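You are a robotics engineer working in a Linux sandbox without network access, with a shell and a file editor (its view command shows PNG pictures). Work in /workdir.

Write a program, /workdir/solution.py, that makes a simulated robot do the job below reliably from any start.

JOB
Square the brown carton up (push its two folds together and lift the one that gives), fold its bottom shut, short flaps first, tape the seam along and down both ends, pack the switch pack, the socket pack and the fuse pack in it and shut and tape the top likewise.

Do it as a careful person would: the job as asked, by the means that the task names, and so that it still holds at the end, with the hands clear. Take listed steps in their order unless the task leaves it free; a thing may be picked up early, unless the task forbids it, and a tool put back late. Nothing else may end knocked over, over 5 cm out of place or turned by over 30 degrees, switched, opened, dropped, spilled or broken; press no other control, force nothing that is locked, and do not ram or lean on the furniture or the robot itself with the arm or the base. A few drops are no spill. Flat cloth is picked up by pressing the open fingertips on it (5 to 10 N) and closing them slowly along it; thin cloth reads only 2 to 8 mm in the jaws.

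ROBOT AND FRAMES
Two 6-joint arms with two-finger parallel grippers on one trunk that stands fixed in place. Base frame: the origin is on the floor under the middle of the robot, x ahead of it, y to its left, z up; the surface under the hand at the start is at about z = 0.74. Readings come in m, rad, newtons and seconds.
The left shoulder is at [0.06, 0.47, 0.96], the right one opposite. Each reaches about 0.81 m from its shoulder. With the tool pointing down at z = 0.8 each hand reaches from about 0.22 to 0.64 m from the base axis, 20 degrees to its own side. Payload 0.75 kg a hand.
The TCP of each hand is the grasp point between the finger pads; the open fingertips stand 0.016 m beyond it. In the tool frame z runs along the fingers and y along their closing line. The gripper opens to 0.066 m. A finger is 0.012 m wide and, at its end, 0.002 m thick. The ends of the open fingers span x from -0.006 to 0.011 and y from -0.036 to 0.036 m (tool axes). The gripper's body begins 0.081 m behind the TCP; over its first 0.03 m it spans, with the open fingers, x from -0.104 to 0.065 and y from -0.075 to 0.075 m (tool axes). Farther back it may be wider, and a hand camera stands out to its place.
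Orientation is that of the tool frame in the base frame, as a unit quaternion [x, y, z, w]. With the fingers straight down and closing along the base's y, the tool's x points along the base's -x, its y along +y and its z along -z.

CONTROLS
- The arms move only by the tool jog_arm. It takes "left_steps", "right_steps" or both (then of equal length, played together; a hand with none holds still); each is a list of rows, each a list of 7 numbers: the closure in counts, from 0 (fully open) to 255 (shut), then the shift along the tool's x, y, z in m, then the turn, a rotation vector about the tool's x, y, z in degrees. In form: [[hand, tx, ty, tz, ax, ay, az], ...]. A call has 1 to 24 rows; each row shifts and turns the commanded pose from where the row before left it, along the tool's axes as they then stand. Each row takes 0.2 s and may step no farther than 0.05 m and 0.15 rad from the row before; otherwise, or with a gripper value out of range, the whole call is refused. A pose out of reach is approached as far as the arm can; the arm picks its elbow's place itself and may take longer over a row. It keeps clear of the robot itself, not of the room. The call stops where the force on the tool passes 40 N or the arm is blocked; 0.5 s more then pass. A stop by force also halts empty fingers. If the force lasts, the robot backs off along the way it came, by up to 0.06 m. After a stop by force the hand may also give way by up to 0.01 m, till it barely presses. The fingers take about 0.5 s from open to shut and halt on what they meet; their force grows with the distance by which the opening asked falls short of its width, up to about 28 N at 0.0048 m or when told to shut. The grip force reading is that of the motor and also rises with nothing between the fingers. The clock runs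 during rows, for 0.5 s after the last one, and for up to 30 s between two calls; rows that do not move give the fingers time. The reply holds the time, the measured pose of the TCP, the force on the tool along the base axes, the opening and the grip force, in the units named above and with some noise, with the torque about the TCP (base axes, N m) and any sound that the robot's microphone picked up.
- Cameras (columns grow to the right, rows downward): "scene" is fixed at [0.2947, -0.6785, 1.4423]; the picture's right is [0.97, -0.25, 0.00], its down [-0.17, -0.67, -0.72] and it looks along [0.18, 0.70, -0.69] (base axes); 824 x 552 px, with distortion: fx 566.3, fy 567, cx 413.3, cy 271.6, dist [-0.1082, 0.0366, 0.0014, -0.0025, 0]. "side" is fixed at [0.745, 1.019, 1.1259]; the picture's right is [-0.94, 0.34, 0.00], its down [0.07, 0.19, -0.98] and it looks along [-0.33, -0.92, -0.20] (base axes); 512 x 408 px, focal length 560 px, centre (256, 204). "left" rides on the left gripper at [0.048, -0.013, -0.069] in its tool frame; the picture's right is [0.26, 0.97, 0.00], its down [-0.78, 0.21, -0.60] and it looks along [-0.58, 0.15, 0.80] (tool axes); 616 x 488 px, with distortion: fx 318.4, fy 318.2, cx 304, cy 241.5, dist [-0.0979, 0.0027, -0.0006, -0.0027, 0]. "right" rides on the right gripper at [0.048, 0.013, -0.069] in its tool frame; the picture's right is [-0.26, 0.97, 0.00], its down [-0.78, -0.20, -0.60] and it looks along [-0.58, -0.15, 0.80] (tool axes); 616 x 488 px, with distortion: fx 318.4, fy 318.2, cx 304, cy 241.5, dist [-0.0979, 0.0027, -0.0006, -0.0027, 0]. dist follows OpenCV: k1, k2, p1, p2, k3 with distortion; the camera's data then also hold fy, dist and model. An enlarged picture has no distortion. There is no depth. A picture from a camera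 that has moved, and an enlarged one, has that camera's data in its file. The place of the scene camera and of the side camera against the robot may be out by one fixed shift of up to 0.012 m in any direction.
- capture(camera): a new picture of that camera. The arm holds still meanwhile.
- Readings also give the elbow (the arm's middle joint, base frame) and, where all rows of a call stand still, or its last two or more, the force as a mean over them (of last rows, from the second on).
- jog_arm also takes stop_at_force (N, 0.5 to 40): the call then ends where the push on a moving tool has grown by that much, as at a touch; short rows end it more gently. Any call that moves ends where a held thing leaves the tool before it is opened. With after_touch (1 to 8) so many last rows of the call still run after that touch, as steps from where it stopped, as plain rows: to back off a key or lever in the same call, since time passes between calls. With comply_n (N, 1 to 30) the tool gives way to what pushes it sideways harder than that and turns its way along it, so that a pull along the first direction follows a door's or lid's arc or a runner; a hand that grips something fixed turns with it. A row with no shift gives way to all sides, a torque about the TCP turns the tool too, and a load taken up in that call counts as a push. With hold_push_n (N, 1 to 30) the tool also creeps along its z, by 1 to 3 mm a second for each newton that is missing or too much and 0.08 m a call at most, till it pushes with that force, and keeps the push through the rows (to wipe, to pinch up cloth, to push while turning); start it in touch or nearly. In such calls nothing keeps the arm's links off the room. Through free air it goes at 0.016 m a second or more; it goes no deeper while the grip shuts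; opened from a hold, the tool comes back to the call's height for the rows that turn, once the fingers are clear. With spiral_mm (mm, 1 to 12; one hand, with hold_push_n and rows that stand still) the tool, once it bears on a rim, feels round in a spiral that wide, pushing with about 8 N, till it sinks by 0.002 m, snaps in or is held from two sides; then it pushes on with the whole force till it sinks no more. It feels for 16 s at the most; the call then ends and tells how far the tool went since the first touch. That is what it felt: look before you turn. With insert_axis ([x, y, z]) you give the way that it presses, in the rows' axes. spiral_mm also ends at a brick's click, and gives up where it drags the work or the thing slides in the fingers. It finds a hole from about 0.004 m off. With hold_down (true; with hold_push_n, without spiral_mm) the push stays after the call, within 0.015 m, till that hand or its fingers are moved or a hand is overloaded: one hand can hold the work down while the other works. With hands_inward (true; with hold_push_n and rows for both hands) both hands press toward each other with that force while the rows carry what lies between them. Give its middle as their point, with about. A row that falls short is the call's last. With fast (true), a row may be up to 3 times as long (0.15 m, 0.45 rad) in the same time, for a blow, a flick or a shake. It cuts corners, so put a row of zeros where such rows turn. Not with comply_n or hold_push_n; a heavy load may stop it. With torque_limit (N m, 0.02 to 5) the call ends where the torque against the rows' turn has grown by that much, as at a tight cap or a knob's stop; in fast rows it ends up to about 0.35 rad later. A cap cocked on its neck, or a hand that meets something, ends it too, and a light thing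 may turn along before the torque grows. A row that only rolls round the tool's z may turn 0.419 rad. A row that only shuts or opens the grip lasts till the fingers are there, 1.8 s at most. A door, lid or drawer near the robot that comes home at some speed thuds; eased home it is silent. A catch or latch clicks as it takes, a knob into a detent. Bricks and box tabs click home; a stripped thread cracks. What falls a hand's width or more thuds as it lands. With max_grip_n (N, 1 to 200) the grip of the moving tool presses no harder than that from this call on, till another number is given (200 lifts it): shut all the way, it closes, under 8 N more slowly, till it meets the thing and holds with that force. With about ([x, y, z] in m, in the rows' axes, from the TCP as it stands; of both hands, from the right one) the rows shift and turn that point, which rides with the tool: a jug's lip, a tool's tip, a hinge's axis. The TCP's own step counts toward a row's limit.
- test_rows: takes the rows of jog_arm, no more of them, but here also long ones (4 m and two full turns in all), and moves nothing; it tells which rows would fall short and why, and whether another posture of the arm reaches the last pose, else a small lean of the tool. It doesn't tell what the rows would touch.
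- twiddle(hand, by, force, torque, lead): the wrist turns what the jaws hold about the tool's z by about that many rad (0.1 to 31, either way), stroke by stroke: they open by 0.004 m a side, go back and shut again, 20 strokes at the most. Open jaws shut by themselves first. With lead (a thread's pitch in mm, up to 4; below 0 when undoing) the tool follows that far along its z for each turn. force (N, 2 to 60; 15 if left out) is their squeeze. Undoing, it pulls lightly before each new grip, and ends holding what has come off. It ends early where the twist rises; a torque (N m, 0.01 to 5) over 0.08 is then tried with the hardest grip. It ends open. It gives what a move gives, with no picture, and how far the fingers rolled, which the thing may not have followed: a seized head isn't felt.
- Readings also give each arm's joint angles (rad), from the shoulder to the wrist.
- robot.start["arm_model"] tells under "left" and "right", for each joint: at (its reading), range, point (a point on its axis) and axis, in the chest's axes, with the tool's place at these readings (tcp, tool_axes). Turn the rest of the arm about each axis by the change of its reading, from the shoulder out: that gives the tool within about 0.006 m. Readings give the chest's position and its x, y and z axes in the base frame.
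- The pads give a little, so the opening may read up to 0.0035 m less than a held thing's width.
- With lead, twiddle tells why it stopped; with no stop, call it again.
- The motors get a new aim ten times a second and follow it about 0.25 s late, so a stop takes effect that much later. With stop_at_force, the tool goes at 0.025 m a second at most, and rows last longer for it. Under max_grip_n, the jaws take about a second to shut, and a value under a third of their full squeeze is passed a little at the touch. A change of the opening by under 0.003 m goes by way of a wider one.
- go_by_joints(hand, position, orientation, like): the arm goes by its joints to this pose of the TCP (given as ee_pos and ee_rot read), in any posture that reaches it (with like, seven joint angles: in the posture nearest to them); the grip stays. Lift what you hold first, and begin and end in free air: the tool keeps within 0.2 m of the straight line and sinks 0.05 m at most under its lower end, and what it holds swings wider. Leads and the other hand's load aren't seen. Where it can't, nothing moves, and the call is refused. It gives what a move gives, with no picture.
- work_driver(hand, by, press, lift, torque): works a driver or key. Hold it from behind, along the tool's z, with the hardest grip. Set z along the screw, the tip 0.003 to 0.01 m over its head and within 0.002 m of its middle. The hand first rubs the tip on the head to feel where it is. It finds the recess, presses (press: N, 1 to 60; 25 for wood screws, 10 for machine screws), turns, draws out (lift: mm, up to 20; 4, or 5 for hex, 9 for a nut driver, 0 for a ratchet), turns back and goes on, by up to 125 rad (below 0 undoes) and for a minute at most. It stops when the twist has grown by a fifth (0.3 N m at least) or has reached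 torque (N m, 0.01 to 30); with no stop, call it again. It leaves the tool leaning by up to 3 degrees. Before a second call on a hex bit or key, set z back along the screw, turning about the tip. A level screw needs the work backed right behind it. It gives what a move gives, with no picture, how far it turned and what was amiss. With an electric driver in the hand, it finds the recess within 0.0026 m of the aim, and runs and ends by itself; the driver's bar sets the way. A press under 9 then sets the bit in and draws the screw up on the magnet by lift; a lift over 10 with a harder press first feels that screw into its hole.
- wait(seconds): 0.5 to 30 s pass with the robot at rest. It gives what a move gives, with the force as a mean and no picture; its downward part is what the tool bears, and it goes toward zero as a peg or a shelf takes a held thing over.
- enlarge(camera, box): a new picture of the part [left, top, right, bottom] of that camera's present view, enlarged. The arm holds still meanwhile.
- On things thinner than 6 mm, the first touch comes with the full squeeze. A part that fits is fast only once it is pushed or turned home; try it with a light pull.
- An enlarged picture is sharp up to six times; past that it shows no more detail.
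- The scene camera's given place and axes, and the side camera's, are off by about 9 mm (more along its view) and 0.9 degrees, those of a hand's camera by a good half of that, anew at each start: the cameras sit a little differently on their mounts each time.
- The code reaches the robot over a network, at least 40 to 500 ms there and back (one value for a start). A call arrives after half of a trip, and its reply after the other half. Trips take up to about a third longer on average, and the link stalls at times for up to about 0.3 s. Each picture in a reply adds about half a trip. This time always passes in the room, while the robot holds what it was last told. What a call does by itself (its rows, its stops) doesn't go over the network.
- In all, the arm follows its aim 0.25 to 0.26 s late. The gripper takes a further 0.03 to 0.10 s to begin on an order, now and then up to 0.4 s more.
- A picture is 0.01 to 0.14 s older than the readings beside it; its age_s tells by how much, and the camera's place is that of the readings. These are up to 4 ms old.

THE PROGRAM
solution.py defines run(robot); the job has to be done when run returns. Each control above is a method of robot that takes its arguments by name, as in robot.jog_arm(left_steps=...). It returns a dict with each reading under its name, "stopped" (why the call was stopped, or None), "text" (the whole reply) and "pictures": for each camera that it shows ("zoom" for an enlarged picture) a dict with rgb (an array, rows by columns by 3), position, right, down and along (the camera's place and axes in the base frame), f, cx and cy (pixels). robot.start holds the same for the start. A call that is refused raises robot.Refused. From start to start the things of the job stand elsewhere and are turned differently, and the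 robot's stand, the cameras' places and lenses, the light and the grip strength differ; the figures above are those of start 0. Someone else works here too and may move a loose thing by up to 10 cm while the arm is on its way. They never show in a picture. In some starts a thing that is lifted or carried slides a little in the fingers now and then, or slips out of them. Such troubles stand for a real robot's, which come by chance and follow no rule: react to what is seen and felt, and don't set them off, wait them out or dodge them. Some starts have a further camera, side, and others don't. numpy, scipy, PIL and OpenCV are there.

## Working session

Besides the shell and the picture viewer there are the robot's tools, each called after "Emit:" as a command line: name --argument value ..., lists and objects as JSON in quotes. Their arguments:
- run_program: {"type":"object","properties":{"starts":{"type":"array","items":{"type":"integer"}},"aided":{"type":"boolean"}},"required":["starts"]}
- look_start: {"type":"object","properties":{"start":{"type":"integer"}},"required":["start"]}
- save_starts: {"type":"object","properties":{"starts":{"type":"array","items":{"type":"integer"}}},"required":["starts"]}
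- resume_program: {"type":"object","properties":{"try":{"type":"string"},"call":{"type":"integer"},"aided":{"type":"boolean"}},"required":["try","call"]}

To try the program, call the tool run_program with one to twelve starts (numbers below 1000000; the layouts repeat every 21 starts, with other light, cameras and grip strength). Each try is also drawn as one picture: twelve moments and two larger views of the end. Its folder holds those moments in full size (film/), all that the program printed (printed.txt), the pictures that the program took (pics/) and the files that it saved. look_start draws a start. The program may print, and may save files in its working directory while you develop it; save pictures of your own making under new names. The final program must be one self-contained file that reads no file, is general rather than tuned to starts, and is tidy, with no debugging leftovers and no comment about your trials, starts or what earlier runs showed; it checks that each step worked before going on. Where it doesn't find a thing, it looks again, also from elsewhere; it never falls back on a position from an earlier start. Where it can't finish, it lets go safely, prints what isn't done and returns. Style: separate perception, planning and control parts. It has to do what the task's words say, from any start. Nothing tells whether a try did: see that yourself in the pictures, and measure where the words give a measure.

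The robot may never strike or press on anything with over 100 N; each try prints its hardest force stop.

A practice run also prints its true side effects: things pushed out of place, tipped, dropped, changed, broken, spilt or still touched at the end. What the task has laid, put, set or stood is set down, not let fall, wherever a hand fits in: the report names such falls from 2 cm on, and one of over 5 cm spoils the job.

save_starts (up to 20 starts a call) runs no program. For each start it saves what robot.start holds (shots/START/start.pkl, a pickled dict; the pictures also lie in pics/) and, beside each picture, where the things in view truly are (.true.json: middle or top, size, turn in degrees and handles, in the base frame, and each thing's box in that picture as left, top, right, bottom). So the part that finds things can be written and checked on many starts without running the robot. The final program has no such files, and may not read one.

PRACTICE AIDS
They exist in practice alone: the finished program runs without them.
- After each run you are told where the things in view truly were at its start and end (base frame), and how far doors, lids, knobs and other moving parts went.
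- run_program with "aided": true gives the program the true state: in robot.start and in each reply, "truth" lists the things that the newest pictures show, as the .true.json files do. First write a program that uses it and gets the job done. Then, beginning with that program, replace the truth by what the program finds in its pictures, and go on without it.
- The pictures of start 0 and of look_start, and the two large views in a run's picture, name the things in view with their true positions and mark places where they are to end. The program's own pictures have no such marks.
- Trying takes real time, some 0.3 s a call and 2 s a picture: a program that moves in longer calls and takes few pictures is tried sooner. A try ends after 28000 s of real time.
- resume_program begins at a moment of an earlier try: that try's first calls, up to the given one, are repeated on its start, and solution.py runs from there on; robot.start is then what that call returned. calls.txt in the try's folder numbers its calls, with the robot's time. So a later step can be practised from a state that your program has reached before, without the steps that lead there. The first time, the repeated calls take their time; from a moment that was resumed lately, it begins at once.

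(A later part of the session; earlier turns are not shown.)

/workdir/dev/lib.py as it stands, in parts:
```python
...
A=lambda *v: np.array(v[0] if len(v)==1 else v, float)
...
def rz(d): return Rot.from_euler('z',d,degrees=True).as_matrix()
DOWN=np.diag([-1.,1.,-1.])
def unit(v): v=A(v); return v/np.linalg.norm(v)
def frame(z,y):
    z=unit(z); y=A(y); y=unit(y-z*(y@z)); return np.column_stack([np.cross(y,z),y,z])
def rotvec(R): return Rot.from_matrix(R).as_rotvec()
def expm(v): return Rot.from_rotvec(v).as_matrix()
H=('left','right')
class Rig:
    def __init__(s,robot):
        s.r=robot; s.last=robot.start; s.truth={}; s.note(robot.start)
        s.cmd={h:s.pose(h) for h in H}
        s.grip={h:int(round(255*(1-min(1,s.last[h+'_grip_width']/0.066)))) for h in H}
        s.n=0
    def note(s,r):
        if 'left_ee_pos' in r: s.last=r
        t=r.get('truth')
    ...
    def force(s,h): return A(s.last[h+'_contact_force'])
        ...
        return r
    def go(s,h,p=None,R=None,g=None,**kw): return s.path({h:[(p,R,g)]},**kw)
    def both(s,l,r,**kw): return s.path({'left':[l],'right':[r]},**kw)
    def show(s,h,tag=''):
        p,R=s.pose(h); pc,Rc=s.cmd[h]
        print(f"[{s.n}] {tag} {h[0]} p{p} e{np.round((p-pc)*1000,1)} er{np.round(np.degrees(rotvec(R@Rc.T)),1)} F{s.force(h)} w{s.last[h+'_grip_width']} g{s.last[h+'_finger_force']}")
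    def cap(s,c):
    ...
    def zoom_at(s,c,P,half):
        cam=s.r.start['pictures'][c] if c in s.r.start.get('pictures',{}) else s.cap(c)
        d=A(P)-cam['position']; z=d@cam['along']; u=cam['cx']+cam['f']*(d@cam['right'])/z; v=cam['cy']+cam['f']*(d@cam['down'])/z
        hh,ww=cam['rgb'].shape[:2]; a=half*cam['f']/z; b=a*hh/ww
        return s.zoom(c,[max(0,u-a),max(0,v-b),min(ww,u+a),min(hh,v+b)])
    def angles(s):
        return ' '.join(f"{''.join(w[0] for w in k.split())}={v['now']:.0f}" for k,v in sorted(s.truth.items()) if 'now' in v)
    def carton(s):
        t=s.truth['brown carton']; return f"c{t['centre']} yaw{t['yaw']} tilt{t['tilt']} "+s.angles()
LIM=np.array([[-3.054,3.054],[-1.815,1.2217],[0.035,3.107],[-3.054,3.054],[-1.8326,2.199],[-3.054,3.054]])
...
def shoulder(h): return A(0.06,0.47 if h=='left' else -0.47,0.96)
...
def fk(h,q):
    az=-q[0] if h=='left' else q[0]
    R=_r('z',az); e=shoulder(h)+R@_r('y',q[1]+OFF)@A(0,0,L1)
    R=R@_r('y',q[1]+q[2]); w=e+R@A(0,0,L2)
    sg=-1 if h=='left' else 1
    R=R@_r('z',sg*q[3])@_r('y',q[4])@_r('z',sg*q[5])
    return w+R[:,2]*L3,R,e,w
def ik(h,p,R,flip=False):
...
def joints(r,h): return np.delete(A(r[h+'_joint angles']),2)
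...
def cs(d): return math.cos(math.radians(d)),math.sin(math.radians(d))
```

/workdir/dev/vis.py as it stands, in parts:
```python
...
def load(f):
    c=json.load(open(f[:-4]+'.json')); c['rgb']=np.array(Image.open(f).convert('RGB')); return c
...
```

View /workdir/start0/pics/000_scene.png

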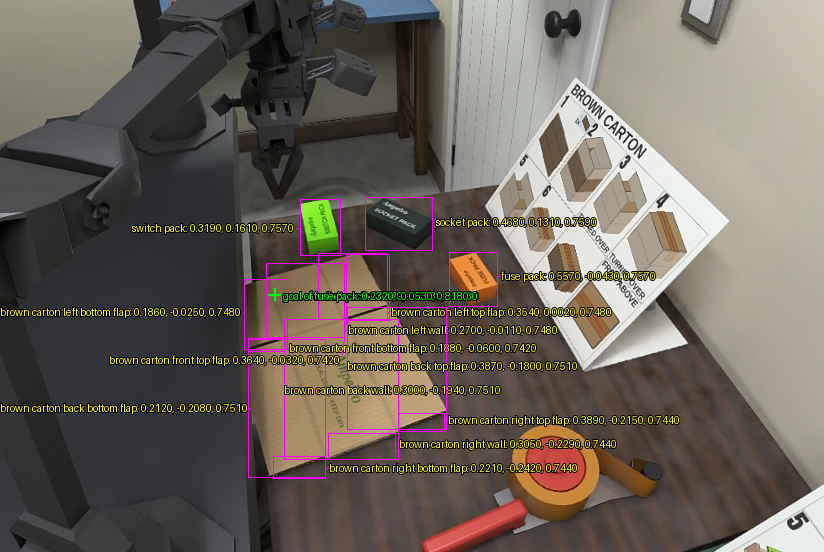

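```bash
cd /workdir; cat runs/013*/printed.txt | head -10; cat runs/013*/calls.txt | head; ls shots/0 shots/0/pics; cat shots/0/pics/000_scene.true.json | head -c 5000
```

```text
[2]  l p[ 0.2732 -0.0363  0.8429] e[ 5.4 13.9 61.3] er[-1.7  2.   5.9] F[-1.2  9.   5.6] w0.0661 g0.1
[2]  r p[ 0.5198 -0.0571  0.8015] e[-1.8  3.7 53.4] er[0.4 0.3 0.1] F[-2.7 -2.   2.3] w0.0659 g0.0
[3]  l p[ 0.2462 -0.0401  0.9006] e[ 3.4 10.1 63.7] er[-1.9  2.2  5.6] F[-1.4  0.4  1.8] w0.0661 g0.0
c[0.375, -0.03, 0.742] yaw-90.0 tilt0 bbf=0 btf=0 bw=178 fbf=0 ftf=0 lbf=0 ltf=0 lw=2 rbf=-0 rtf=-0 rw=2
[5]  l p[ 0.2584 -0.0395  0.8968] e[ 2.6 10.7 62.9] er[-2.   2.2  5.5] F[0.2 0.4 3.6] w0.0661 g0.1
c[0.375, -0.03, 0.742] yaw-90.0 tilt0 bbf=0 btf=0 bw=178 fbf=0 ftf=0 lbf=0 ltf=0 lw=2 rbf=-0 rtf=-0 rw=2
[6] 0 l p[ 0.2703 -0.038   0.8945] e[ 2.5 12.2 60.6] er[-1.9  2.3  5.5] F[-0.3  3.   1.7] w0.0661 g0.1
c[0.375, -0.03, 0.742] yaw-90.0 tilt0 bbf=0 btf=0 bw=178 fbf=0 ftf=0 lbf=0 ltf=0 lw=2 rbf=-0 rtf=-0 rw=2
[7] 1 l p[ 0.2894 -0.0343  0.8928] e[ 1.6 15.9 58.9] er[-1.6  2.4  5.5] F[-2.6  4.5  2.4] w0.0661 g0.1
c[0.375, -0.03, 0.742] yaw-90.0 tilt0 bbf=0 btf=0 bw=178 fbf=0 ftf=0 lbf=0 ltf=0 lw=2 rbf=-0 rtf=-0 rw=2
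1 4.3 s jog_arm
2 5.3 s jog_arm
3 10.3 s jog_arm
4 10.6 s enlarge
5 12.3 s jog_arm
6 13.7 s jog_arm
7 15.3 s jog_arm
8 15.6 s enlarge
9 17.3 s jog_arm
10 18.9 s jog_arm
shots/0:
pics
start.pkl

shots/0/pics:
000_left.json
000_left.png
000_left.true.json
000_right.json
000_right.png
000_right.true.json
000_scene.json
000_scene.png
000_scene.true.json
000_side.json
000_side.png
000_side.true.json
{"time_s": 0.0, "things": [{"name": "brown carton", "centre": [0.276, -0.046, 0.742], "size": [0.22, 0.101, 0.004], "yaw": -81.0, "tilt": 0, "foot_top_z": [0.74, 0.743]}, {"name": "switch pack", "centre": [0.319, 0.161, 0.757], "size": [0.115, 0.056, 0.034], "yaw": 91.0, "tilt": 0, "foot_top_z": [0.74, 0.774], "box": [300, 199, 340, 255]}, {"name": "brown carton inside", "top": [0.232, -0.053, 0.818], "size": [0.208, 0.138], "yaw": -81.0}, {"name": "socket pack", "centre": [0.468, 0.131, 0.759], "size": [0.115, 0.056, 0.038], "yaw": -50.0, "tilt": 0, "foot_top_z": [0.74, 0.778], "box": [365, 197, 432, 250]}, {"name": "fuse pack", "centre": [0.557, -0.043, 0.757], "size": [0.085, 0.05, 0.034], "yaw": 97.0, "tilt": 0, "foot_top_z": [0.74, 0.774], "box": [449, 252, 497, 306]}, {"name": "brown carton left top flap", "centre": [0.354, 0.002, 0.748], "handles": [[0.384, 0.007, 0.748]], "moves": "turns", "axis": [-0.16, 0.99, -0.03], "pivot": [0.317, -0.004, 0.748], "now": 0.0, "shut_open": [90.0, 0.0], "box": [318, 253, 387, 319]}, {"name": "brown carton back wall", "centre": [0.3, -0.194, 0.751], "moves": "turns", "axis": [-0.99, -0.16, 0.0], "pivot": [0.317, -0.302, 0.749], "now": 178.0, "shut_open": [90.0, 0.0], "box": [284, 319, 398, 459]}, {"name": "brown carton left wall", "centre": [0.27, -0.011, 0.748], "moves": "turns", "axis": [-0.99, -0.16, 0.0], "pivot": [0.282, -0.085, 0.749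], "now": 2.0, "shut_open": [90.0, 0.0], "box": [266, 263, 344, 337]}, {"name": "brown carton back bottom flap", "centre": [0.212, -0.208, 0.751], "handles": [[0.188, -0.248, 0.751]], "moves": "turns", "axis": [0.16, -0.99, 0.0], "pivot": [0.25, -0.202, 0.751], "now": 0.0, "shut_open": [90.0, 0.0], "box": [248, 339, 325, 477]}, {"name": "brown carton front bottom flap", "centre": [0.188, -0.06, 0.742], "handles": [[0.153, -0.029, 0.742]], "moves": "turns", "axis": [-0.16, 0.99, 0.0], "pivot": [0.226, -0.054, 0.742], "now": 0.0, "shut_open": [90.0, 0.0], "box": [248, 338, 285, 351]}, {"name": "brown carton left bottom flap", "centre": [0.186, -0.025, 0.748], "handles": [[0.161, -0.053, 0.749]], "moves": "turns", "axis": [0.16, -0.99, 0.03], "pivot": [0.224, -0.019, 0.748], "now": 0.0, "shut_open": [90.0, 0.0], "box": [244, 279, 287, 349]}, {"name": "brown carton back top flap", "centre": [0.387, -0.18, 0.751], "handles": [[0.417, -0.175, 0.751]], "moves": "turns", "axis": [-0.16, 0.99, 0.0], "pivot": [0.35, -0.186, 0.751], "now": 0.0, "shut_open": [90.0, 0.0], "box": [347, 307, 446, 429]}, {"name": "brown carton front top flap", "centre": [0.364, -0.032, 0.742], "handles": [[0.393, -0.027, 0.742]], "moves": "turns", "axis": [0.16, -0.99, 0.0], "pivot": [0.326, -0.038, 0.742], "now": 0.0, "shut_open": [90.0, 0.0], "box": [346, 254, 389, 320]}, {"name": "brown carton right wall", "centre": [0.305, -0.229, 0.744], "moves": "turns", "axis": [-0.99, -0.16, 0.0], "pivot": [0.293, -0.154, 0.743], "now": 2.0, "shut_open": [90.0, 0.0], "box": [328, 433, 395, 459]}, {"name": "brown carton right bottom flap", "centre": [0.221, -0.242, 0.744], "handles": [[0.188, -0.223, 0.744]], "moves": "turns", "axis": [-0.16, 0.99, -0.03], "pivot": [0.259, -0.236, 0.744], "now": -0.0, "shut_open":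 [90.0, 0.0], "box": [273, 456, 325, 478]}, {"name": "brown carton right top flap", "centre": [0.389, -0.215, 0.744], "handles": [[0.418, -0.21, 0.744]], "moves": "turns", "axis": [0.16, -0.99, 0.03], "pivot": [0.351, -0.221, 0.744], "now": -0.0, "shut_open": [90.0, 0.0], "box": [398, 413, 444, 431]}]}
```

```bash
cd /workdir; cat > dev/lay.py <<'E'
import json,glob
for s in range(20):
    T={}
    for f in glob.glob(f'/workdir/shots/{s}/pics/*.true.json'):
        for t in json.load(open(f))['things']: T[t['name']]=t
    o=f'{s:2d} '
    for n in ('brown carton','red tape gun','switch pack','socket pack','fuse pack'):
        t=T.get(n); o+= f"| {t['centre'][0]:.2f} {t['centre'][1]:5.2f} {t['yaw']:5.0f} " if t else '|  --  '
    c=json.load(open(f'/workdir/shots/{s}/pics/000_scene.json'))
    print(o,'cam',[round(x,2) for x in c['position']])
E
python dev/lay.py; python -c "import mujoco" ; grep -n "lw=" runs/005*/printed.txt | head -20
```

```text
 0 | 0.28 -0.05   -81 |  --  | 0.32  0.16    91 | 0.47  0.13   -50 | 0.56 -0.04    97  cam [0.29, -0.68, 1.44]
 1 | 0.31 -0.13   -64 | 0.46 -0.46     8 | 0.35  0.12    29 | 0.49  0.09    74 | 0.59  0.02  -109  cam [0.15, 0.36, 1.57]
 2 | 0.45 -0.16   -66 |  --  | 0.46  0.16  -152 | 0.64  0.16   -32 | 0.53  0.04    87  cam [0.43, -0.74, 1.41]
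 3 | 0.44 -0.02   -81 | 0.43 -0.38    -2 | 0.39  0.20   -23 | 0.61  0.17   -26 | 0.63 -0.07   108  cam [0.21, -0.57, 1.45]
 4 | 0.40 -0.04   -73 |  --  | 0.31  0.19   -50 | 0.48  0.18    89 | 0.60  0.17    28  cam [0.25, -0.54, 1.5]
 5 | 0.38 -0.03   -90 |  --  | 0.32  0.21   -83 | 0.47  0.21   126 | 0.60  0.09    81  cam [0.18, 0.64, 1.36]
 6 | 0.48  0.03  -111 |  --  | 0.36  0.25   145 | 0.51  0.23    -3 | 0.68  0.21   -39  cam [0.29, 0.64, 1.37]
 7 | 0.37 -0.06   -77 |  --  | 0.32  0.23    -6 | 0.50  0.20   -76 | 0.67  0.23    73  cam [0.08, 0.37, 1.58]
 8 | 0.39 -0.04   -90 |  --  | 0.33  0.15  -132 | 0.50  0.17   172 | 0.58  0.07   143  cam [0.2, 0.58, 1.39]
 9 | 0.41 -0.15   -84 |  --  | 0.35  0.06    62 | 0.50  0.07   126 | 0.61 -0.13    96  cam [0.28, -0.77, 1.36]
10 | 0.42 -0.16  -107 |  --  | 0.31  0.08   -93 | 0.42  0.08    76 | 0.54  0.10  -155  cam [0.31, -0.8, 1.35]
11 | 0.43 -0.03  -110 | 0.54 -0.36    -8 | 0.41  0.17   -99 | 0.68  0.20     5 | 0.66  0.09  -177  cam [0.67, 0.44, 1.53]
12 | 0.34  0.04   -90 | 0.51 -0.35     5 | 0.26  0.23   121 | 0.49  0.26  -150 | 0.58  0.07   154  cam [0.03, 0.4, 1.58]
13 | 0.32 -0.09   -74 |  --  | 0.38  0.13    96 | 0.52  0.13  -124 | 0.59 -0.11   -54  cam [0.16, -0.64, 1.48]
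14 | 0.42 -0.09   -86 |  --  | 0.36  0.11   -40 | 0.51  0.14   134 | 0.65  0.11   -80  cam [0.37, 0.51, 1.5]
15 | 0.37 -0.15   -87 | 0.50 -0.47    12 | 0.34  0.05  -156 | 0.60  0.04    21 | 0.46  0.09  -103  cam [-0.18, 0.72, 2.11]
16 | 0.31 -0.13   -85 | 0.44 -0.47    16 | 0.24  0.07   128 | 0.39  0.08   -18 | 0.60 -0.17    92  cam [0.28, -0.76, 1.44]
17 | 0.36 -0.01   -79 | 0.42 -0.32     2 | 0.31  0.21   -65 | 0.50  0.27   165 | 0.56  0.08  -102  cam [0.16, -0.64, 1.31]
18 | 0.40 -0.02   -75 |  --  | 0.40  0.19    82 | 0.66  0.20    28 | 0.54  0.17   -80  cam [0.33, -0.61, 1.47]
19 | 0.36 -0.09   -87 |  --  | 0.45  0.16  -175 | 0.61  0.13   118 | 0.63 -0.10    72  cam [0.11, -0.94, 1.64]
5:c[0.279, -0.042, 0.742] yaw-83.0 tilt0 bbf=0 btf=0 bw=178 fbf=0 ftf=0 lbf=0 ltf=0 lw=2 rbf=-0 rtf=-0 rw=2
8:c[0.279, -0.048, 0.749] yaw-84.0 tilt3 bbf=0 btf=0 bw=178 fbf=0 ftf=0 lbf=0 ltf=0 lw=2 rbf=-0 rtf=-0 rw=2
11:c[0.28, -0.046, 0.756] yaw-83.0 tilt7 bbf=8 btf=0 bw=175 fbf=2 ftf=0 lbf=-2 ltf=0 lw=5 rbf=-7 rtf=-0 rw=5
14:c[0.282, -0.052, 0.742] yaw-81.0 tilt0 bbf=0 btf=0 bw=178 fbf=1 ftf=0 lbf=-1 ltf=0 lw=2 rbf=0 rtf=0 rw=2
17:c[0.282, -0.052, 0.742] yaw-81.0 tilt0 bbf=0 btf=0 bw=178 fbf=1 ftf=0 lbf=-1 ltf=0 lw=2 rbf=0 rtf=0 rw=2
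20:c[0.282, -0.052, 0.742] yaw-81.0 tilt0 bbf=0 btf=0 bw=178 fbf=1 ftf=0 lbf=-1 ltf=0 lw=2 rbf=0 rtf=0 rw=2
21:c[0.282, -0.052, 0.742] yaw-81.0 tilt0 bbf=0 btf=0 bw=178 fbf=1 ftf=0 lbf=-1 ltf=0 lw=2 rbf=0 rtf=0 rw=2
22:c[0.282, -0.052, 0.742] yaw-81.0 tilt0 bbf=0 btf=0 bw=178 fbf=1 ftf=0 lbf=-1 ltf=0 lw=2 rbf=0 rtf=0 rw=2
```

```bash
cd /workdir; cat dev/mk.sh; cat > dev/e4.py <<'E'
def run(robot):
    g=Rig(robot); rng=np.random.default_rng(int(robot.start['left_ee_pos'][0]*1e4)); D=[]
    for k in range(9):
        tg={}
        for h in H:
            sg=1 if h=='left' else -1
            while True:
                p=A(rng.uniform(.3,.5),sg*rng.uniform(.13,.35),rng.uniform(.92,1.0))
                rad=unit((p-shoulder(h))*A(1,1,0))
                R=expm(np.cross(-Z,rad)*rng.uniform(0,.8))@rz(-sg*rng.uniform(0,90))@DOWN
                q=ik(h,p,R)
                if q is not None and ((q>LIM[:,0]+.2)&(q<LIM[:,1]-.2)).all() and q[2]>.5: break
            tg[h]=(p,R,q)
        g.both(tg['left'][:2],tg['right'][:2])
        for j in range(7):
            w={h:fk(h,tg[h][2]+rng.uniform(-.05,.05,6))[:2] for h in H}
            g.both(w['left'],w['right'],step=0.02)
            D.append({h:(ik(h,*g.cmd[h]),joints(g.last,h),g.force(h),A(g.last[h+'_ft_torque'])) for h in H})
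    pickle.dump(D,open('D.pkl','wb'))
    print(g.last['text'])
    print(robot.test_rows(left_steps=[[0,0,0,0.6,0,0,0]])['text'])
E
dev/mk.sh dev/e4.py
```

```text
#!/bin/bash
cd /workdir; cat dev/lib.py "$@" > solution.py; python3 -m py_compile solution.py
```

Emit:
run_program --starts '[19,8]'

```text
start 19: the program ran to its end; ended at 105 s after 73 calls; force stops 0; side effects: none; picture: runs/014_start19/film.png
truly, at the start (base frame, m): brown carton middle [0.363, -0.089, 0.742], turned -87.0 degrees; switch pack middle [0.452, 0.159, 0.757], turned -175.0 degrees; brown carton inside top [0.318, -0.091, 0.818], turned -87.0 degrees; socket pack middle [0.61, 0.132, 0.759], turned 118.0 degrees; fuse pack middle [0.63, -0.096, 0.757], turned 72.0 degrees; brown carton back wall middle [0.371, -0.238, 0.751], turned to 178.0 degrees (shut 90.0, open 0.0); brown carton right wall middle [0.373, -0.274, 0.744], turned to 2.0 degrees (shut 90.0, open 0.0); brown carton back bottom flap middle [0.282, -0.243, 0.751], turned to 0.0 degrees (shut 90.0, open 0.0); brown carton back top flap middle [0.46, -0.234, 0.751], turned to 0.0 degrees (shut 90.0, open 0.0); brown carton right bottom flap middle [0.288, -0.278, 0.744], turned to -0.0 degrees (shut 90.0, open 0.0); brown carton right top flap middle [0.458, -0.269, 0.744], turned to -0.0 degrees (shut 90.0, open 0.0); brown carton left wall middle [0.361, -0.054, 0.748], turned to 2.0 degrees (shut 90.0, open 0.0); brown carton front bottom flap middle [0.274, -0.094, 0.742], turned to 0.0 degrees (shut 90.0, open 0.0); brown carton front top flap middle [0.452, -0.084, 0.742], turned to 0.0 degrees (shut 90.0, open 0.0); brown carton left bottom flap middle [0.276, -0.058, 0.748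], turned to 0.0 degrees (shut 90.0, open 0.0); brown carton left top flap middle [0.446, -0.049, 0.748], turned to 0.0 degrees (shut 90.0, open 0.0)
truly, at the end (base frame, m): brown carton middle [0.363, -0.089, 0.742], turned -87.0 degrees; switch pack middle [0.452, 0.159, 0.757], turned -175.0 degrees; brown carton inside top [0.318, -0.091, 0.818], turned -87.0 degrees; socket pack middle [0.61, 0.132, 0.759], turned 118.0 degrees; fuse pack middle [0.63, -0.096, 0.757], turned 72.0 degrees; brown carton back wall middle [0.371, -0.238, 0.751], turned to 178.0 degrees (shut 90.0, open 0.0); brown carton right wall middle [0.373, -0.274, 0.744], turned to 2.0 degrees (shut 90.0, open 0.0); brown carton back top flap middle [0.46, -0.234, 0.751], turned to 0.0 degrees (shut 90.0, open 0.0); brown carton right top flap middle [0.458, -0.269, 0.744], turned to -0.0 degrees (shut 90.0, open 0.0); brown carton back bottom flap middle [0.282, -0.243, 0.751], turned to 0.0 degrees (shut 90.0, open 0.0); brown carton right bottom flap middle [0.288, -0.278, 0.744], turned to -0.0 degrees (shut 90.0, open 0.0); brown carton front top flap middle [0.452, -0.084, 0.742], turned to 0.0 degrees (shut 90.0, open 0.0); brown carton front bottom flap middle [0.274, -0.094, 0.742], turned to 0.0 degrees (shut 90.0, open 0.0); brown carton left wall middle [0.361, -0.054, 0.748], turned to 2.0 degrees (shut 90.0, open 0.0); brown carton left top flap middle [0.446, -0.049, 0.748], turned to 0.0 degrees (shut 90.0, open 0.0); brown carton left bottom flap middle [0.276, -0.058, 0.748], turned to 0.0 degrees (shut 90.0, open 0.0)
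truly, parts that move: brown carton back wall turns from 90 (shut) to 0 (open) degrees: 178 at the start, 178 to 178 on the way, 178 at the end; brown carton right wall turns from 90 (shut) to 0 (open) degrees: 2 at the start, 2 to 2 on the way, 2 at the end; brown carton back bottom flap turns from 90 (shut) to 0 (open) degrees: 0 at the start, 0 to 0 on the way, 0 at the end; brown carton back top flap turns from 90 (shut) to 0 (open) degrees: 0 at the start, 0 to 0 on the way, 0 at the end; brown carton right bottom flap turns from 90 (shut) to 0 (open) degrees: -0 at the start, -0 to -0 on the way, -0 at the end; brown carton right top flap turns from 90 (shut) to 0 (open) degrees: -0 at the start, -0 to -0 on the way, -0 at the end; brown carton left wall turns from 90 (shut) to 0 (open) degrees: 2 at the start, 2 to 2 on the way, 2 at the end; brown carton front bottom flap turns from 90 (shut) to 0 (open) degrees: 0 at the start, 0 to 0 on the way, 0 at the end
time: 104.7
left_ee_pos: [0.3304, 0.206, 0.9914]
left_ee_rot: [0.054, 0.973, -0.15, 0.168]
left_contact_force: [7.1, -5.1, 0.0]
left_ft_torque: [-0.07, -0.05, -0.09]
left_grip_width: 0.0661
left_finger_force: 0.1
left_joint angles: [0.771, -0.178, 0.0, 2.07, 0.007, 0.794, 0.656]
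left_elbow: [0.0656, 0.4688, 1.2654]
right_ee_pos: [0.3848, -0.2609, 1.0069]
right_ee_rot: [-0.687, 0.71, -0.042, 0.147]
right_contact_force: [-3.8, -3.4, -2.4]
right_ft_torque: [-0.02, 0.11, -0.01]
right_grip_width: 0.0662
right_finger_force: 0.0
right_joint angles: [0.586, -0.084, 0.0, 1.88, -0.033, 1.044, -0.939]
right_elbow: [0.0861, -0.4524, 1.2632]
left joints allow a turn about the tool's z of: [3.665, -2.269]
right joints allow a turn about the tool's z of: [3.84, -2.094]
chest position: [0.0, 0.0001, 0.9599]
chest axes: [[1.0, 0.0, 0.0], [0.0, 1.0, 0.0], [0.0, 0.0, 1.0]]
left hand would fall short: row 1 (row 1: joint 2 at its end (1 is at the shoulder); short by 0.149 m and 0.0 rad; no clear posture reaches the last pose from here)

start 8: the program ran to its end; ended at 103 s after 73 calls; force stops 0; side effects: none; picture: runs/014_start8/film.png
truly, at the start (base frame, m): brown carton middle [0.392, -0.045, 0.742], turned -90.0 degrees; switch pack middle [0.325, 0.151, 0.757], turned -132.0 degrees; brown carton inside top [0.348, -0.045, 0.818], turned -90.0 degrees; socket pack middle [0.5, 0.174, 0.759], turned 172.0 degrees; fuse pack middle [0.576, 0.073, 0.757], turned 143.0 degrees; brown carton back wall middle [0.392, -0.195, 0.751], turned to 178.0 degrees (shut 90.0, open 0.0); brown carton back bottom flap middle [0.303, -0.195, 0.751], turned to 0.0 degrees (shut 90.0, open 0.0); brown carton back top flap middle [0.481, -0.195, 0.751], turned to 0.0 degrees (shut 90.0, open 0.0); brown carton right wall middle [0.392, -0.23, 0.744], turned to 2.0 degrees (shut 90.0, open 0.0); brown carton left wall middle [0.392, -0.01, 0.748], turned to 2.0 degrees (shut 90.0, open 0.0); brown carton right bottom flap middle [0.307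, -0.23, 0.744], turned to -0.0 degrees (shut 90.0, open 0.0); brown carton right top flap middle [0.477, -0.23, 0.744], turned to -0.0 degrees (shut 90.0, open 0.0); brown carton front bottom flap middle [0.304, -0.045, 0.742], turned to 0.0 degrees (shut 90.0, open 0.0); brown carton front top flap middle [0.481, -0.045, 0.742], turned to 0.0 degrees (shut 90.0, open 0.0); brown carton left bottom flap middle [0.307, -0.01, 0.748], turned to 0.0 degrees (shut 90.0, open 0.0); brown carton left top flap middle [0.477, -0.01, 0.748], turned to 0.0 degrees (shut 90.0, open 0.0)
truly, at the end (base frame, m): brown carton middle [0.392, -0.045, 0.742], turned -90.0 degrees; switch pack middle [0.325, 0.151, 0.757], turned -132.0 degrees; brown carton inside top [0.348, -0.045, 0.818], turned -90.0 degrees; socket pack middle [0.5, 0.174, 0.759], turned 172.0 degrees; fuse pack middle [0.576, 0.073, 0.757], turned 143.0 degrees; brown carton right bottom flap middle [0.307, -0.23, 0.744], turned to -0.0 degrees (shut 90.0, open 0.0); brown carton back bottom flap middle [0.303, -0.195, 0.751], turned to 0.0 degrees (shut 90.0, open 0.0); brown carton right wall middle [0.392, -0.23, 0.744], turned to 2.0 degrees (shut 90.0, open 0.0); brown carton back wall middle [0.392, -0.195, 0.751], turned to 178.0 degrees (shut 90.0, open 0.0); brown carton right top flap middle [0.477, -0.23, 0.744], turned to -0.0 degrees (shut 90.0, open 0.0); brown carton back top flap middle [0.481, -0.195, 0.751], turned to 0.0 degrees (shut 90.0, open 0.0); brown carton front bottom flap middle [0.304, -0.045, 0.742], turned to 0.0 degrees (shut 90.0, open 0.0); red tape gun middle [0.57, -0.429, 0.769], turned 11.0 degrees; brown carton left bottom flap middle [0.307, -0.01, 0.748], turned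 to 0.0 degrees (shut 90.0, open 0.0); brown carton left wall middle [0.392, -0.01, 0.748], turned to 2.0 degrees (shut 90.0, open 0.0); brown carton front top flap middle [0.481, -0.045, 0.742], turned to 0.0 degrees (shut 90.0, open 0.0)
truly, parts that move: brown carton back wall turns from 90 (shut) to 0 (open) degrees: 178 at the start, 178 to 178 on the way, 178 at the end; brown carton back bottom flap turns from 90 (shut) to 0 (open) degrees: 0 at the start, 0 to 0 on the way, 0 at the end; brown carton back top flap turns from 90 (shut) to 0 (open) degrees: 0 at the start, 0 to 0 on the way, 0 at the end; brown carton right wall turns from 90 (shut) to 0 (open) degrees: 2 at the start, 2 to 2 on the way, 2 at the end; brown carton left wall turns from 90 (shut) to 0 (open) degrees: 2 at the start, 2 to 2 on the way, 2 at the end; brown carton right bottom flap turns from 90 (shut) to 0 (open) degrees: -0 at the start, -0 to -0 on the way, -0 at the end; brown carton right top flap turns from 90 (shut) to 0 (open) degrees: -0 at the start, -0 to -0 on the way, -0 at the end; brown carton front bottom flap turns from 90 (shut) to 0 (open) degrees: 0 at the start, 0 to 0 on the way, 0 at the end
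time: 102.7
left_ee_pos: [0.3778, 0.3318, 0.9121]
left_ee_rot: [0.673, 0.704, 0.085, 0.211]
left_contact_force: [0.9, 2.3, 2.8]
left_ft_torque: [-0.12, -0.07, 0.05]
left_grip_width: 0.0663
left_finger_force: 0.1
left_joint angles: [0.421, -0.15, 0.0, 2.34, -0.038, 0.494, -1.077]
left_elbow: [0.0711, 0.4666, 1.2658]
right_ee_pos: [0.3033, -0.3211, 0.93]
right_ee_rot: [-0.067, 0.982, 0.086, 0.156]
right_contact_force: [-3.3, -4.0, -1.1]
right_ft_torque: [-0.04, 0.1, 0.13]
right_grip_width: 0.0659
right_finger_force: 0.1
right_joint angles: [0.541, -0.351, 0.0, 2.426, 0.019, 0.71, 0.393]
right_elbow: [0.0205, -0.4943, 1.2602]
left joints allow a turn about the tool's z of: [1.92, -4.014]
right joints allow a turn about the tool's z of: [2.618, -3.316]
chest position: [0.0001, 0.0001, 0.9602]
chest axes: [[1.0, 0.0, 0.0], [0.0, 1.0, 0.0], [0.0, 0.0, 1.0]]
left hand would fall short: row 1 (row 1: the arm can't take that pose from this posture; short by 0.388 m and 0.0 rad; no clear posture reaches the last pose from here)
```

```bash
cd /workdir; cat > dev/an1.py <<'E'
exec(open('/workdir/dev/lib.py').read())
import glob
for f in sorted(glob.glob('/workdir/runs/014*/**/D.pkl',recursive=True)):
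    D=pickle.load(open(f,'rb'))
    for h in H:
        qc=A([d[h][0] for d in D]); q=A([d[h][1] for d in D]); e=q-qc; dq=np.diff(q,axis=0,prepend=q[:1])
        print(f[-22:],h)
        for j in range(6):
            m=(abs(dq[:,j])>.004)&(np.arange(len(q))%7>0); s=np.sign(dq[m,j])
            r=np.array([np.hypot(*(fk(h,x)[0]-shoulder(h))[:2]) for x in q])[m]
            X=np.c_[s,np.ones(m.sum())]; c=np.linalg.lstsq(X,e[m,j],rcond=None)[0]
            X2=np.c_[X,r-.4,s*(r-.4)]; c2=np.linalg.lstsq(X2,e[m,j],rcond=None)[0]
            print('  j',j,m.sum(),'lag %.4f bias %.4f sd %.4f'%(*c,np.std(e[m,j]-X@c)),c2,'sd %.4f'%np.std(e[m,j]-X2@c2))
E
python dev/an1.py
```

```text
runs/014_start19/D.pkl left
  j 0 47 lag -0.0045 bias -0.0014 sd 0.0023 [-0.0047 -0.0014 -0.0022  0.0096] sd 0.0022
  j 1 40 lag -0.0095 bias 0.0033 sd 0.0033 [-0.0096  0.0025  0.042  -0.0094] sd 0.0021
  j 2 48 lag -0.0071 bias 0.0015 sd 0.0036 [-0.0075  0.0023 -0.031   0.0072] sd 0.0032
  j 3 53 lag -0.0014 bias 0.0155 sd 0.0127 [-0.0014  0.0157 -0.0091 -0.0022] sd 0.0126
  j 4 49 lag -0.0022 bias 0.0005 sd 0.0039 [-0.0022 -0.      0.0327  0.0036] sd 0.0034
  j 5 50 lag -0.0024 bias -0.0096 sd 0.0124 [-0.0026 -0.0098  0.0095  0.01  ] sd 0.0124
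runs/014_start19/D.pkl right
  j 0 43 lag -0.0055 bias -0.0014 sd 0.0025 [-0.0055 -0.0013 -0.009   0.0057] sd 0.0024
  j 1 44 lag -0.0101 bias 0.0012 sd 0.0039 [-0.01    0.0009  0.0558 -0.0227] sd 0.0023
  j 2 39 lag -0.0080 bias 0.0053 sd 0.0042 [-0.008   0.0054 -0.014  -0.0067] sd 0.0042
  j 3 52 lag -0.0036 bias 0.0030 sd 0.0056 [-0.0035  0.0028  0.0419  0.0189] sd 0.0051
  j 4 51 lag -0.0016 bias -0.0042 sd 0.0036 [-0.0015 -0.0043  0.0188 -0.014 ] sd 0.0034
  j 5 37 lag -0.0039 bias -0.0014 sd 0.0055 [-0.0041 -0.0012 -0.0322 -0.004 ] sd 0.0053
/runs/014_start8/D.pkl left
  j 0 44 lag -0.0052 bias -0.0018 sd 0.0021 [-0.0054 -0.002   0.0098  0.0077] sd 0.0020
  j 1 38 lag -0.0102 bias 0.0030 sd 0.0038 [-0.0096  0.002   0.047  -0.0298] sd 0.0024
  j 2 48 lag -0.0078 bias 0.0026 sd 0.0034 [-0.0081  0.0032 -0.027   0.0018] sd 0.0031
  j 3 47 lag -0.0022 bias 0.0053 sd 0.0054 [-0.002   0.0059 -0.0335 -0.0069] sd 0.0051
  j 4 50 lag -0.0027 bias -0.0005 sd 0.0040 [-0.0029 -0.001   0.0353  0.021 ] sd 0.0033
  j 5 47 lag -0.0054 bias -0.0044 sd 0.0047 [-0.0055 -0.0047  0.0115  0.0079] sd 0.0046
/runs/014_start8/D.pkl right
  j 0 46 lag -0.0059 bias 0.0007 sd 0.0022 [-0.0059  0.0007 -0.0031  0.0013] sd 0.0022
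  j 1 43 lag -0.0083 bias -0.0021 sd 0.0030 [-0.0088 -0.0015  0.0472 -0.0308] sd 0.0020
  j 2 38 lag -0.0076 bias 0.0035 sd 0.0027 [-0.0076  0.0035 -0.0121  0.0064] sd 0.0026
  j 3 47 lag -0.0014 bias 0.0016 sd 0.0098 [-0.0016  0.0014 -0.0387 -0.0096] sd 0.0095
  j 4 50 lag -0.0023 bias -0.0017 sd 0.0033 [-0.0023 -0.0016  0.0148 -0.0017] sd 0.0032
  j 5 49 lag -0.0034 bias 0.0017 sd 0.0076 [-0.0034  0.0017  0.0047  0.0166] sd 0.0076
```

```bash
cd /workdir; python - <<'E'
s=open('dev/lib.py').read()
a=s.index('class Rig:'); b=s.index('    def go(s,h')
new='''LAG=A(.005,.0095,.0075,.002,.002,.0035)
def near(h,p,R,q0):
    best=None
    for f in (False,True):
        q=ik(h,p,R,f)
        if q is None: return None
        ok=((q>LIM[:,0]+.02)&(q<LIM[:,1]-.02)).all()
        c=np.abs(q-q0).sum()+(0 if ok else 3)
        if best is None or c<best[0]: best=(c,q,ok)
    return best[1:] 
class Rig:
    def __init__(s,robot):
        s.r=robot; s.last=robot.start; s.truth={}; s.note(robot.start)
        s.cmd={}; s.aim={}; s.sgn={h:np.zeros(6) for h in H}; s.bias={}
        for h in H: s.sync(h)
        s.grip={h:int(round(255*(1-min(1,s.last[h+'_grip_width']/0.066)))) for h in H}
        s.n=0
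    def sync(s,h):
        s.cmd[h]=s.pose(h); s.aim[h]=s.pose(h); s.bias[h]=(np.zeros(3),np.eye(3))
    def note(s,r):
        if 'left_ee_pos' in r: s.last=r
        t=r.get('truth')
        if t:
            for x in (t['things'] if isinstance(t,dict) else t): s.truth[x['name'].replace('brown carton ','')]=x
    def pose(s,h): return A(s.last[h+'_ee_pos']),Rot.from_quat(s.last[h+'_ee_rot']).as_matrix()
    def force(s,h): return A(s.last[h+'_contact_force'])
    def path(s,way,step=0.03,turn=0.12,hold=0,free=False,**kw):
        """way: {hand:[(p,R,grip)...]} equal lengths. free: end is in free air -> learn bias"""
        aims={h:[] for h in way}
        cur={h:s.aim[h]+(s.grip[h],) for h in way}
        for k in range(len(next(iter(way.values())))):
            n=1; tg={}
            for h in way:
                w=way[h][k]; p0,R0,g0=cur[h]
                p=p0 if w[0] is None else A(w[0]); R=R0 if len(w)<2 or w[1] is None else w[1]; g=g0 if len(w)<3 or w[2] is None else w[2]
                tg[h]=(p,R,g)
                n=max(n,math.ceil(np.linalg.norm(p-p0)/step-1e-9),math.ceil(np.linalg.norm(rotvec(R0.T@R))/turn-1e-9))
            for h in way:
                p0,R0,g0=cur[h]; p,R,g=tg[h]; rv=rotvec(R0.T@R)
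                for i in range(1,n+1): aims[h].append((p0+(p-p0)*i/n,R0@expm(rv*i/n),g))
                cur[h]=tg[h]
        rows={}; cmds={}; sg={}
        for h in way:
            aims[h]+=[aims[h][-1]]*hold
            q0=joints(s.last,h); qa=near(h,*s.aim[h],q0); q0=q0 if qa is None else qa[0]
            sn=s.sgn[h].copy(); pc,Rc=s.cmd[h]; rows[h]=[]; cmds[h]=[]; sg[h]=[]; warned=False
            for p,R,g in aims[h]:
                qa=near(h,p,R,q0)
                if qa is None or not qa[1]:
                    if not warned: print('  UNREACH',h,p,qa)
                    warned=True; p1,R1=p,R
                else:
                    q=qa[0]; sn=np.clip(sn+(q-q0)/.0007,-1,1); q0=q
                    p1,R1=fk(h,q+LAG*sn)[:2]
                p1=p1-s.bias[h][0]; R1=s.bias[h][1].T@R1
                rows[h].append([int(g)]+list(map(float,Rc.T@(p1-pc)))+list(map(float,np.degrees(rotvec(Rc.T@R1)))))
                pc,Rc=p1,R1; cmds[h].append((pc,Rc)); sg[h].append(sn)
        N=len(next(iter(rows.values())))
        for a in range(0,N,24):
            r=s.r.jog_arm(**{h+'_steps':rows[h][a:a+24] for h in way},**kw); s.note(r); s.n+=1
            i=min(N,a+24)-1
            for h in way:
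                s.cmd[h]=cmds[h][i]; s.aim[h]=aims[h][i][:2]; s.grip[h]=aims[h][i][2]; s.sgn[h]=sg[h][i]
            if r['stopped']:
                print('  STOP',r['stopped'])
                for h in way: s.sync(h)
                return r
        for h in way:
            if free or 'hold_push_n' in kw or 'comply_n' in kw:
                p,R=s.pose(h); e=p-s.aim[h][0]
                if not free: s.sync(h)
                elif np.linalg.norm(e)>.025: print('  SHORT',h,e); s.sync(h)
                else: s.bias[h]=(s.bias[h][0]+e,R@s.aim[h][1].T@s.bias[h][1])
        return r
'''
s=s[:a]+new+s[b:]
s=s.replace("p,R=s.pose(h); pc,Rc=s.cmd[h]\n        print","p,R=s.pose(h); pc,Rc=s.aim[h]\n        print")
s=s.replace("""f"{''.join(w[0] for w in k.split())}={v['now']:.0f}" for k,v in sorted(s.truth.items()) if 'now' in v)""","""f"{''.join(w[0] for w in k.split())}={v['now']:.0f}" for k,v in sorted(s.truth.items()) if 'now' in v and k not in('back wall','left wall') and abs(v['now'])>.6)""")
s=s.replace("yaw{t['yaw']}","yaw{t.get('yaw')}")
open('dev/lib.py','w').write(s)
E
cat > dev/e5.py <<'E'
def run(robot):
    g=Rig(robot)
    def tool(inward,tilt,sgn,mode):
        co,si=cs(tilt); z=-Z*co+inward*si
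        return frame(z,sgn*inward) if mode=='y' else frame(z,A(-1,0,0)-inward*(-inward[0]))
    def tip(P,R): return P-R@A(0.002,0,0.016)
    W=lambda: g.truth['right wall']['now']
    for mode,tl,tr,hl,hr in (('y',22,22,0,0.002),('y',27,17,0,0.002),('y',15,27,0,0.002),('y',30,30,0.002,0.007),('y',40,40,0.0015,0.006),('x',13,13,0,.002),('x',20,8,0,.002)):
        t=g.truth['brown carton']; c=A(t['centre']); c[2]=0.74; u=rz(t['yaw'])@A(1,0,0)
        Lf=c-0.11*u; Rf=c+0.26*u; gr=255 if mode=='y' else 150
        RL=tool(u,tl,-1,mode); RR=tool(-u,tr,1,mode)
        if mode=='x': RR=RR@rz(180)
        g.both((tip(Lf-0.02*u+0.04*Z,RL),RL,gr),(tip(Rf+0.02*u+0.04*Z,RR),RR,gr),free=True)
        g.both((tip(Lf-0.02*u+0.02*Z,RL),RL,gr),(tip(Rf+0.02*u+0.02*Z,RR),RR,gr),free=True); g.show('left'); g.show('right')
        g.both((tip(Lf-0.02*u-0.008*Z,RL),RL),(tip(Rf+0.02*u-0.008*Z,RR),RR),step=0.006)
        dl,dr=[(g.pose(h)[0]-g.aim[h][0])*Z-0.008*Z for h in H]
        z0={h:g.pose(h)[0][2] for h in H}
        dl=dl+hl*Z; dr=dr+hr*Z
        out=[]
        for k,(a,b,ul,ur) in enumerate(((-.012,-.012,0,0),(0.004,0.004,0,0),(0.012,0.012,0,0),(0.02,0.02,0.0,0.005),(0.028,0.028,0.0,0.01),(0.034,0.034,0.0,0.015),(0.04,0.04,0.0,0.02),(0.046,0.046,0.0,0.025),(0.052,0.052,0.0,0.03))):
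            g.both((tip(Lf+a*u+ul*Z+dl,RL),RL),(tip(Rf-b*u+ur*Z+dr,RR),RR),step=0.005)
            out.append((W(),g.truth['brown carton']['tilt'],int(np.linalg.norm(g.force('left'))),int(np.linalg.norm(g.force('right')))))
            if k==2: out.append([float(round((g.pose(h)[0][2]-z0[h])*1000,1)) for h in H])
            if k==3: g.zoom_at('scene',Rf+0.01*Z,0.06);g.zoom_at('side',Lf+0.02*Z,0.06)
            if W()>10 or g.last['stopped'] or max(out[-1][-2:])>33: break
        print(mode,tl,tr,hl,hr,out[2:])
        if W()>10: break
        pl,pr=g.pose('left')[0],g.pose('right')[0]; pl[2]=z0['left']+.002;pr[2]=z0['right']+.004
        g.both((pl+0.003*u,RL),(pr-0.003*u,RR),step=0.01)
        g.both((pl-0.012*u+0.004*Z,RL),(pr+0.012*u+0.004*Z,RR),step=0.01)
    g.zoom_at('side',c+0.075*u+0.05*Z,0.3)
E
dev/mk.sh dev/e5.py
```

```text
(no output)
```

Emit:
run_program --starts '[19]' --aided true

```text
start 19: the program ran to its end; ended at 110 s after 81 calls; force stops 3, the hardest at 40 N; side effects: pk carton left is still touched; picture: runs/015_start19/film.png
truly, at the start (base frame, m): brown carton middle [0.363, -0.089, 0.742], turned -87.0 degrees; switch pack middle [0.452, 0.159, 0.757], turned -175.0 degrees; brown carton inside top [0.318, -0.091, 0.818], turned -87.0 degrees; socket pack middle [0.61, 0.132, 0.759], turned 118.0 degrees; fuse pack middle [0.63, -0.096, 0.757], turned 72.0 degrees; brown carton back wall middle [0.371, -0.238, 0.751], turned to 178.0 degrees (shut 90.0, open 0.0); brown carton right wall middle [0.373, -0.274, 0.744], turned to 2.0 degrees (shut 90.0, open 0.0); brown carton back bottom flap middle [0.282, -0.243, 0.751], turned to 0.0 degrees (shut 90.0, open 0.0); brown carton back top flap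 middle [0.46, -0.234, 0.751], turned to 0.0 degrees (shut 90.0, open 0.0); brown carton right bottom flap middle [0.288, -0.278, 0.744], turned to -0.0 degrees (shut 90.0, open 0.0); brown carton right top flap middle [0.458, -0.269, 0.744], turned to -0.0 degrees (shut 90.0, open 0.0); brown carton left wall middle [0.361, -0.054, 0.748], turned to 2.0 degrees (shut 90.0, open 0.0); brown carton front bottom flap middle [0.274, -0.094, 0.742], turned to 0.0 degrees (shut 90.0, open 0.0); brown carton front top flap middle [0.452, -0.084, 0.742], turned to 0.0 degrees (shut 90.0, open 0.0); brown carton left bottom flap middle [0.276, -0.058, 0.748], turned to 0.0 degrees (shut 90.0, open 0.0); brown carton left top flap middle [0.446, -0.049, 0.748], turned to 0.0 degrees (shut 90.0, open 0.0)
truly, at the end (base frame, m): brown carton middle [0.443, -0.151, 0.742], turned -96.0 degrees; switch pack middle [0.452, 0.159, 0.757], turned -175.0 degrees; brown carton inside top [0.398, -0.146, 0.818], turned -96.0 degrees; socket pack middle [0.61, 0.132, 0.759], turned 118.0 degrees; fuse pack middle [0.63, -0.096, 0.757], turned 72.0 degrees; brown carton left wall middle [0.446, -0.116, 0.748], turned to 2.0 degrees (shut 90.0, open 0.0); brown carton left bottom flap middle [0.362, -0.107, 0.748], turned to 0.0 degrees (shut 90.0, open 0.0); brown carton left top flap middle [0.531, -0.125, 0.748], turned to 0.0 degrees (shut 90.0, open 0.0); brown carton front bottom flap middle [0.354, -0.141, 0.742], turned to 0.1 degrees (shut 90.0, open 0.0); brown carton right bottom flap middle [0.339, -0.326, 0.744], turned to -0.0 degrees (shut 90.0, open 0.0); brown carton back wall middle [0.427, -0.3, 0.751], turned to 178.0 degrees (shut 90.0, open 0.0); brown carton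 front top flap middle [0.531, -0.16, 0.742], turned to 0.1 degrees (shut 90.0, open 0.0); brown carton back top flap middle [0.515, -0.309, 0.751], turned to 0.5 degrees (shut 90.0, open 0.0); brown carton back bottom flap middle [0.339, -0.29, 0.751], turned to 0.0 degrees (shut 90.0, open 0.0); red tape gun middle [0.603, -0.399, 0.769], turned 14.0 degrees; carton leaflet middle [0.813, -0.091, 0.873], turned -90.0 degrees
truly, parts that move: brown carton back wall turns from 90 (shut) to 0 (open) degrees: 178 at the start, 173.3 to 178 on the way, 178 at the end; brown carton right wall turns from 90 (shut) to 0 (open) degrees: 2 at the start, 2 to 6.7 on the way, 2 at the end; brown carton back bottom flap turns from 90 (shut) to 0 (open) degrees: 0 at the start, 0 to 0 on the way, 0 at the end; brown carton back top flap turns from 90 (shut) to 0 (open) degrees: 0 at the start, 0 to 0.5 on the way, 0.5 at the end; brown carton right bottom flap turns from 90 (shut) to 0 (open) degrees: -0 at the start, -0 to -0 on the way, -0 at the end; brown carton right top flap turns from 90 (shut) to 0 (open) degrees: -0 at the start, -0.1 to -0 on the way, -0.1 at the end; brown carton left wall turns from 90 (shut) to 0 (open) degrees: 2 at the start, 2 to 6.7 on the way, 2 at the end; brown carton front bottom flap turns from 90 (shut) to 0 (open) degrees: 0 at the start, 0 to 0.1 on the way, 0.1 at the end
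is now the measured one
y 27 17 0 0.002 [(2.0, 0, 28, 16), [1.0, 1.6], (2.0, 0, 32, 18), (2.0, 1, 2, 1)]
[26]  l p[0.3959 0.0353 0.7742] e[-2.1  1.2 -1.3] er[0.5 0.4 0.2] F[-2.2  3.3  2.6] w0.0001 g25.6
[26]  r p[ 0.3966 -0.3875  0.775 ] e[-1.4 -0.2  0.7] er[-0.   0.1  0.1] F[1.5 1.4 3. ] w0.0 g26.3
y 15 27 0 0.002 [(2.0, 0, 24, 13), [1.3, 1.8], (2.0, 1, 28, 15), (2.0, 1, 33, 19), (2.0, 2, 36, 23)]
[39]  l p[0.4298 0.0348 0.7795] e[ 2.  -0.   5.6] er[-0.6 -0.4 -0. ] F[-2.6  1.1  3.7] w0.0001 g25.7
[39]  r p[ 0.4146 -0.3909  0.7765] e[ 1.7 -0.   2.6] er[ 0.3 -0.2 -0.2] F[-0.1  1.   3.7] w0.0 g25.7
y 30 30 0.002 0.007 [(2.0, 0, 20, 11), [0.6, 5.4], (3.1, 0, 25, 15), (4.6, 0, 30, 20), (6.7, 0, 34, 21)]
[52]  l p[0.4605 0.027  0.7794] e[ 0.3 -2.6  7.1] er[-0.2  0.  -0.3] F[-6.9  5.7  3.4] w0.0001 g26.4
[52]  r p[ 0.4223 -0.3991  0.7736] e[-0.4  0.3  1.3] er[ 0.2 -0.1 -0.2] F[-6.3  1.7  4. ] w0.0 g26.1
y 40 40 0.0015 0.006 [(2.0, 0, 12, 5), [1.6, 5.4], (2.0, 0, 12, 8), (2.0, 0, 13, 9), (2.0, 0, 13, 6), (2.0, 0, 13, 5), (2.0, 0, 15, 5), (2.0, 0, 13, 5)]
[68]  l p[ 0.4345 -0.0275  0.7746] e[-1.2 -1.  -0.5] er[0.  0.4 0.1] F[-0.1 -0.3  2.8] w0.0273 g0.0
[68]  r p[ 0.4211 -0.4487  0.7792] e[ 0.1 -1.3  4.1] er[ 0.2  0.  -0.6] F[-0.7  0.4 10.7] w0.0267 g0.1
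  UNREACH left [ 0.4353 -0.0385  0.7628] (array([0.8882, 1.2113, 0.5328, 0.1576, 1.2293, 2.3837]), np.False_)
  STOP stopped in row 4 (left hand): the force on the tool passed its limit at 40 N (the readings are from after the stop); the commanded pose is now the measured one
x 13 13 0 0.002 []
  UNREACH left [ 0.4425 -0.0477  0.783 ] (array([0.8888, 1.2511, 0.3884, 0.1532, 1.3013, 2.3972]), np.False_)
  STOP stopped in row 3 (left hand): the force on the tool passed its limit at 40 N (the readings are from after the stop); the commanded pose is now the measured one
  UNREACH left [ 0.4435 -0.0377  0.7772] (array([0.8765, 1.2098, 0.489 , 0.1586, 1.2624, 2.3761]), np.False_)
[75]  l p[ 0.4465 -0.0237  0.7759] e[-0.1  3.3  1.5] er[0.4 0.6 0.4] F[-10.5  11.7   2.1] w0.0272 g0.0
[75]  r p[ 0.4165 -0.4481  0.7765] e[-0.7 -0.6  0.9] er[-0.  -0.  -0.2] F[0.7 0.4 3.5] w0.027 g0.0
  UNREACH left [ 0.4449 -0.0509  0.7647] (array([0.8601, 1.2188, 0.5346, 0.267 , 1.1488, 2.2806]), np.False_)
x 20 8 0 0.002 []
  UNREACH left [ 0.4467 -0.0569  0.7657] (array([0.8642, 1.2877, 0.3918, 0.2581, 1.2191, 2.3055]), np.False_)
  UNREACH left [ 0.4491 -0.0554  0.7687] (array([0.8596, 1.2893, 0.3784, 0.2582, 1.2316, 2.304 ]), np.False_)
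```

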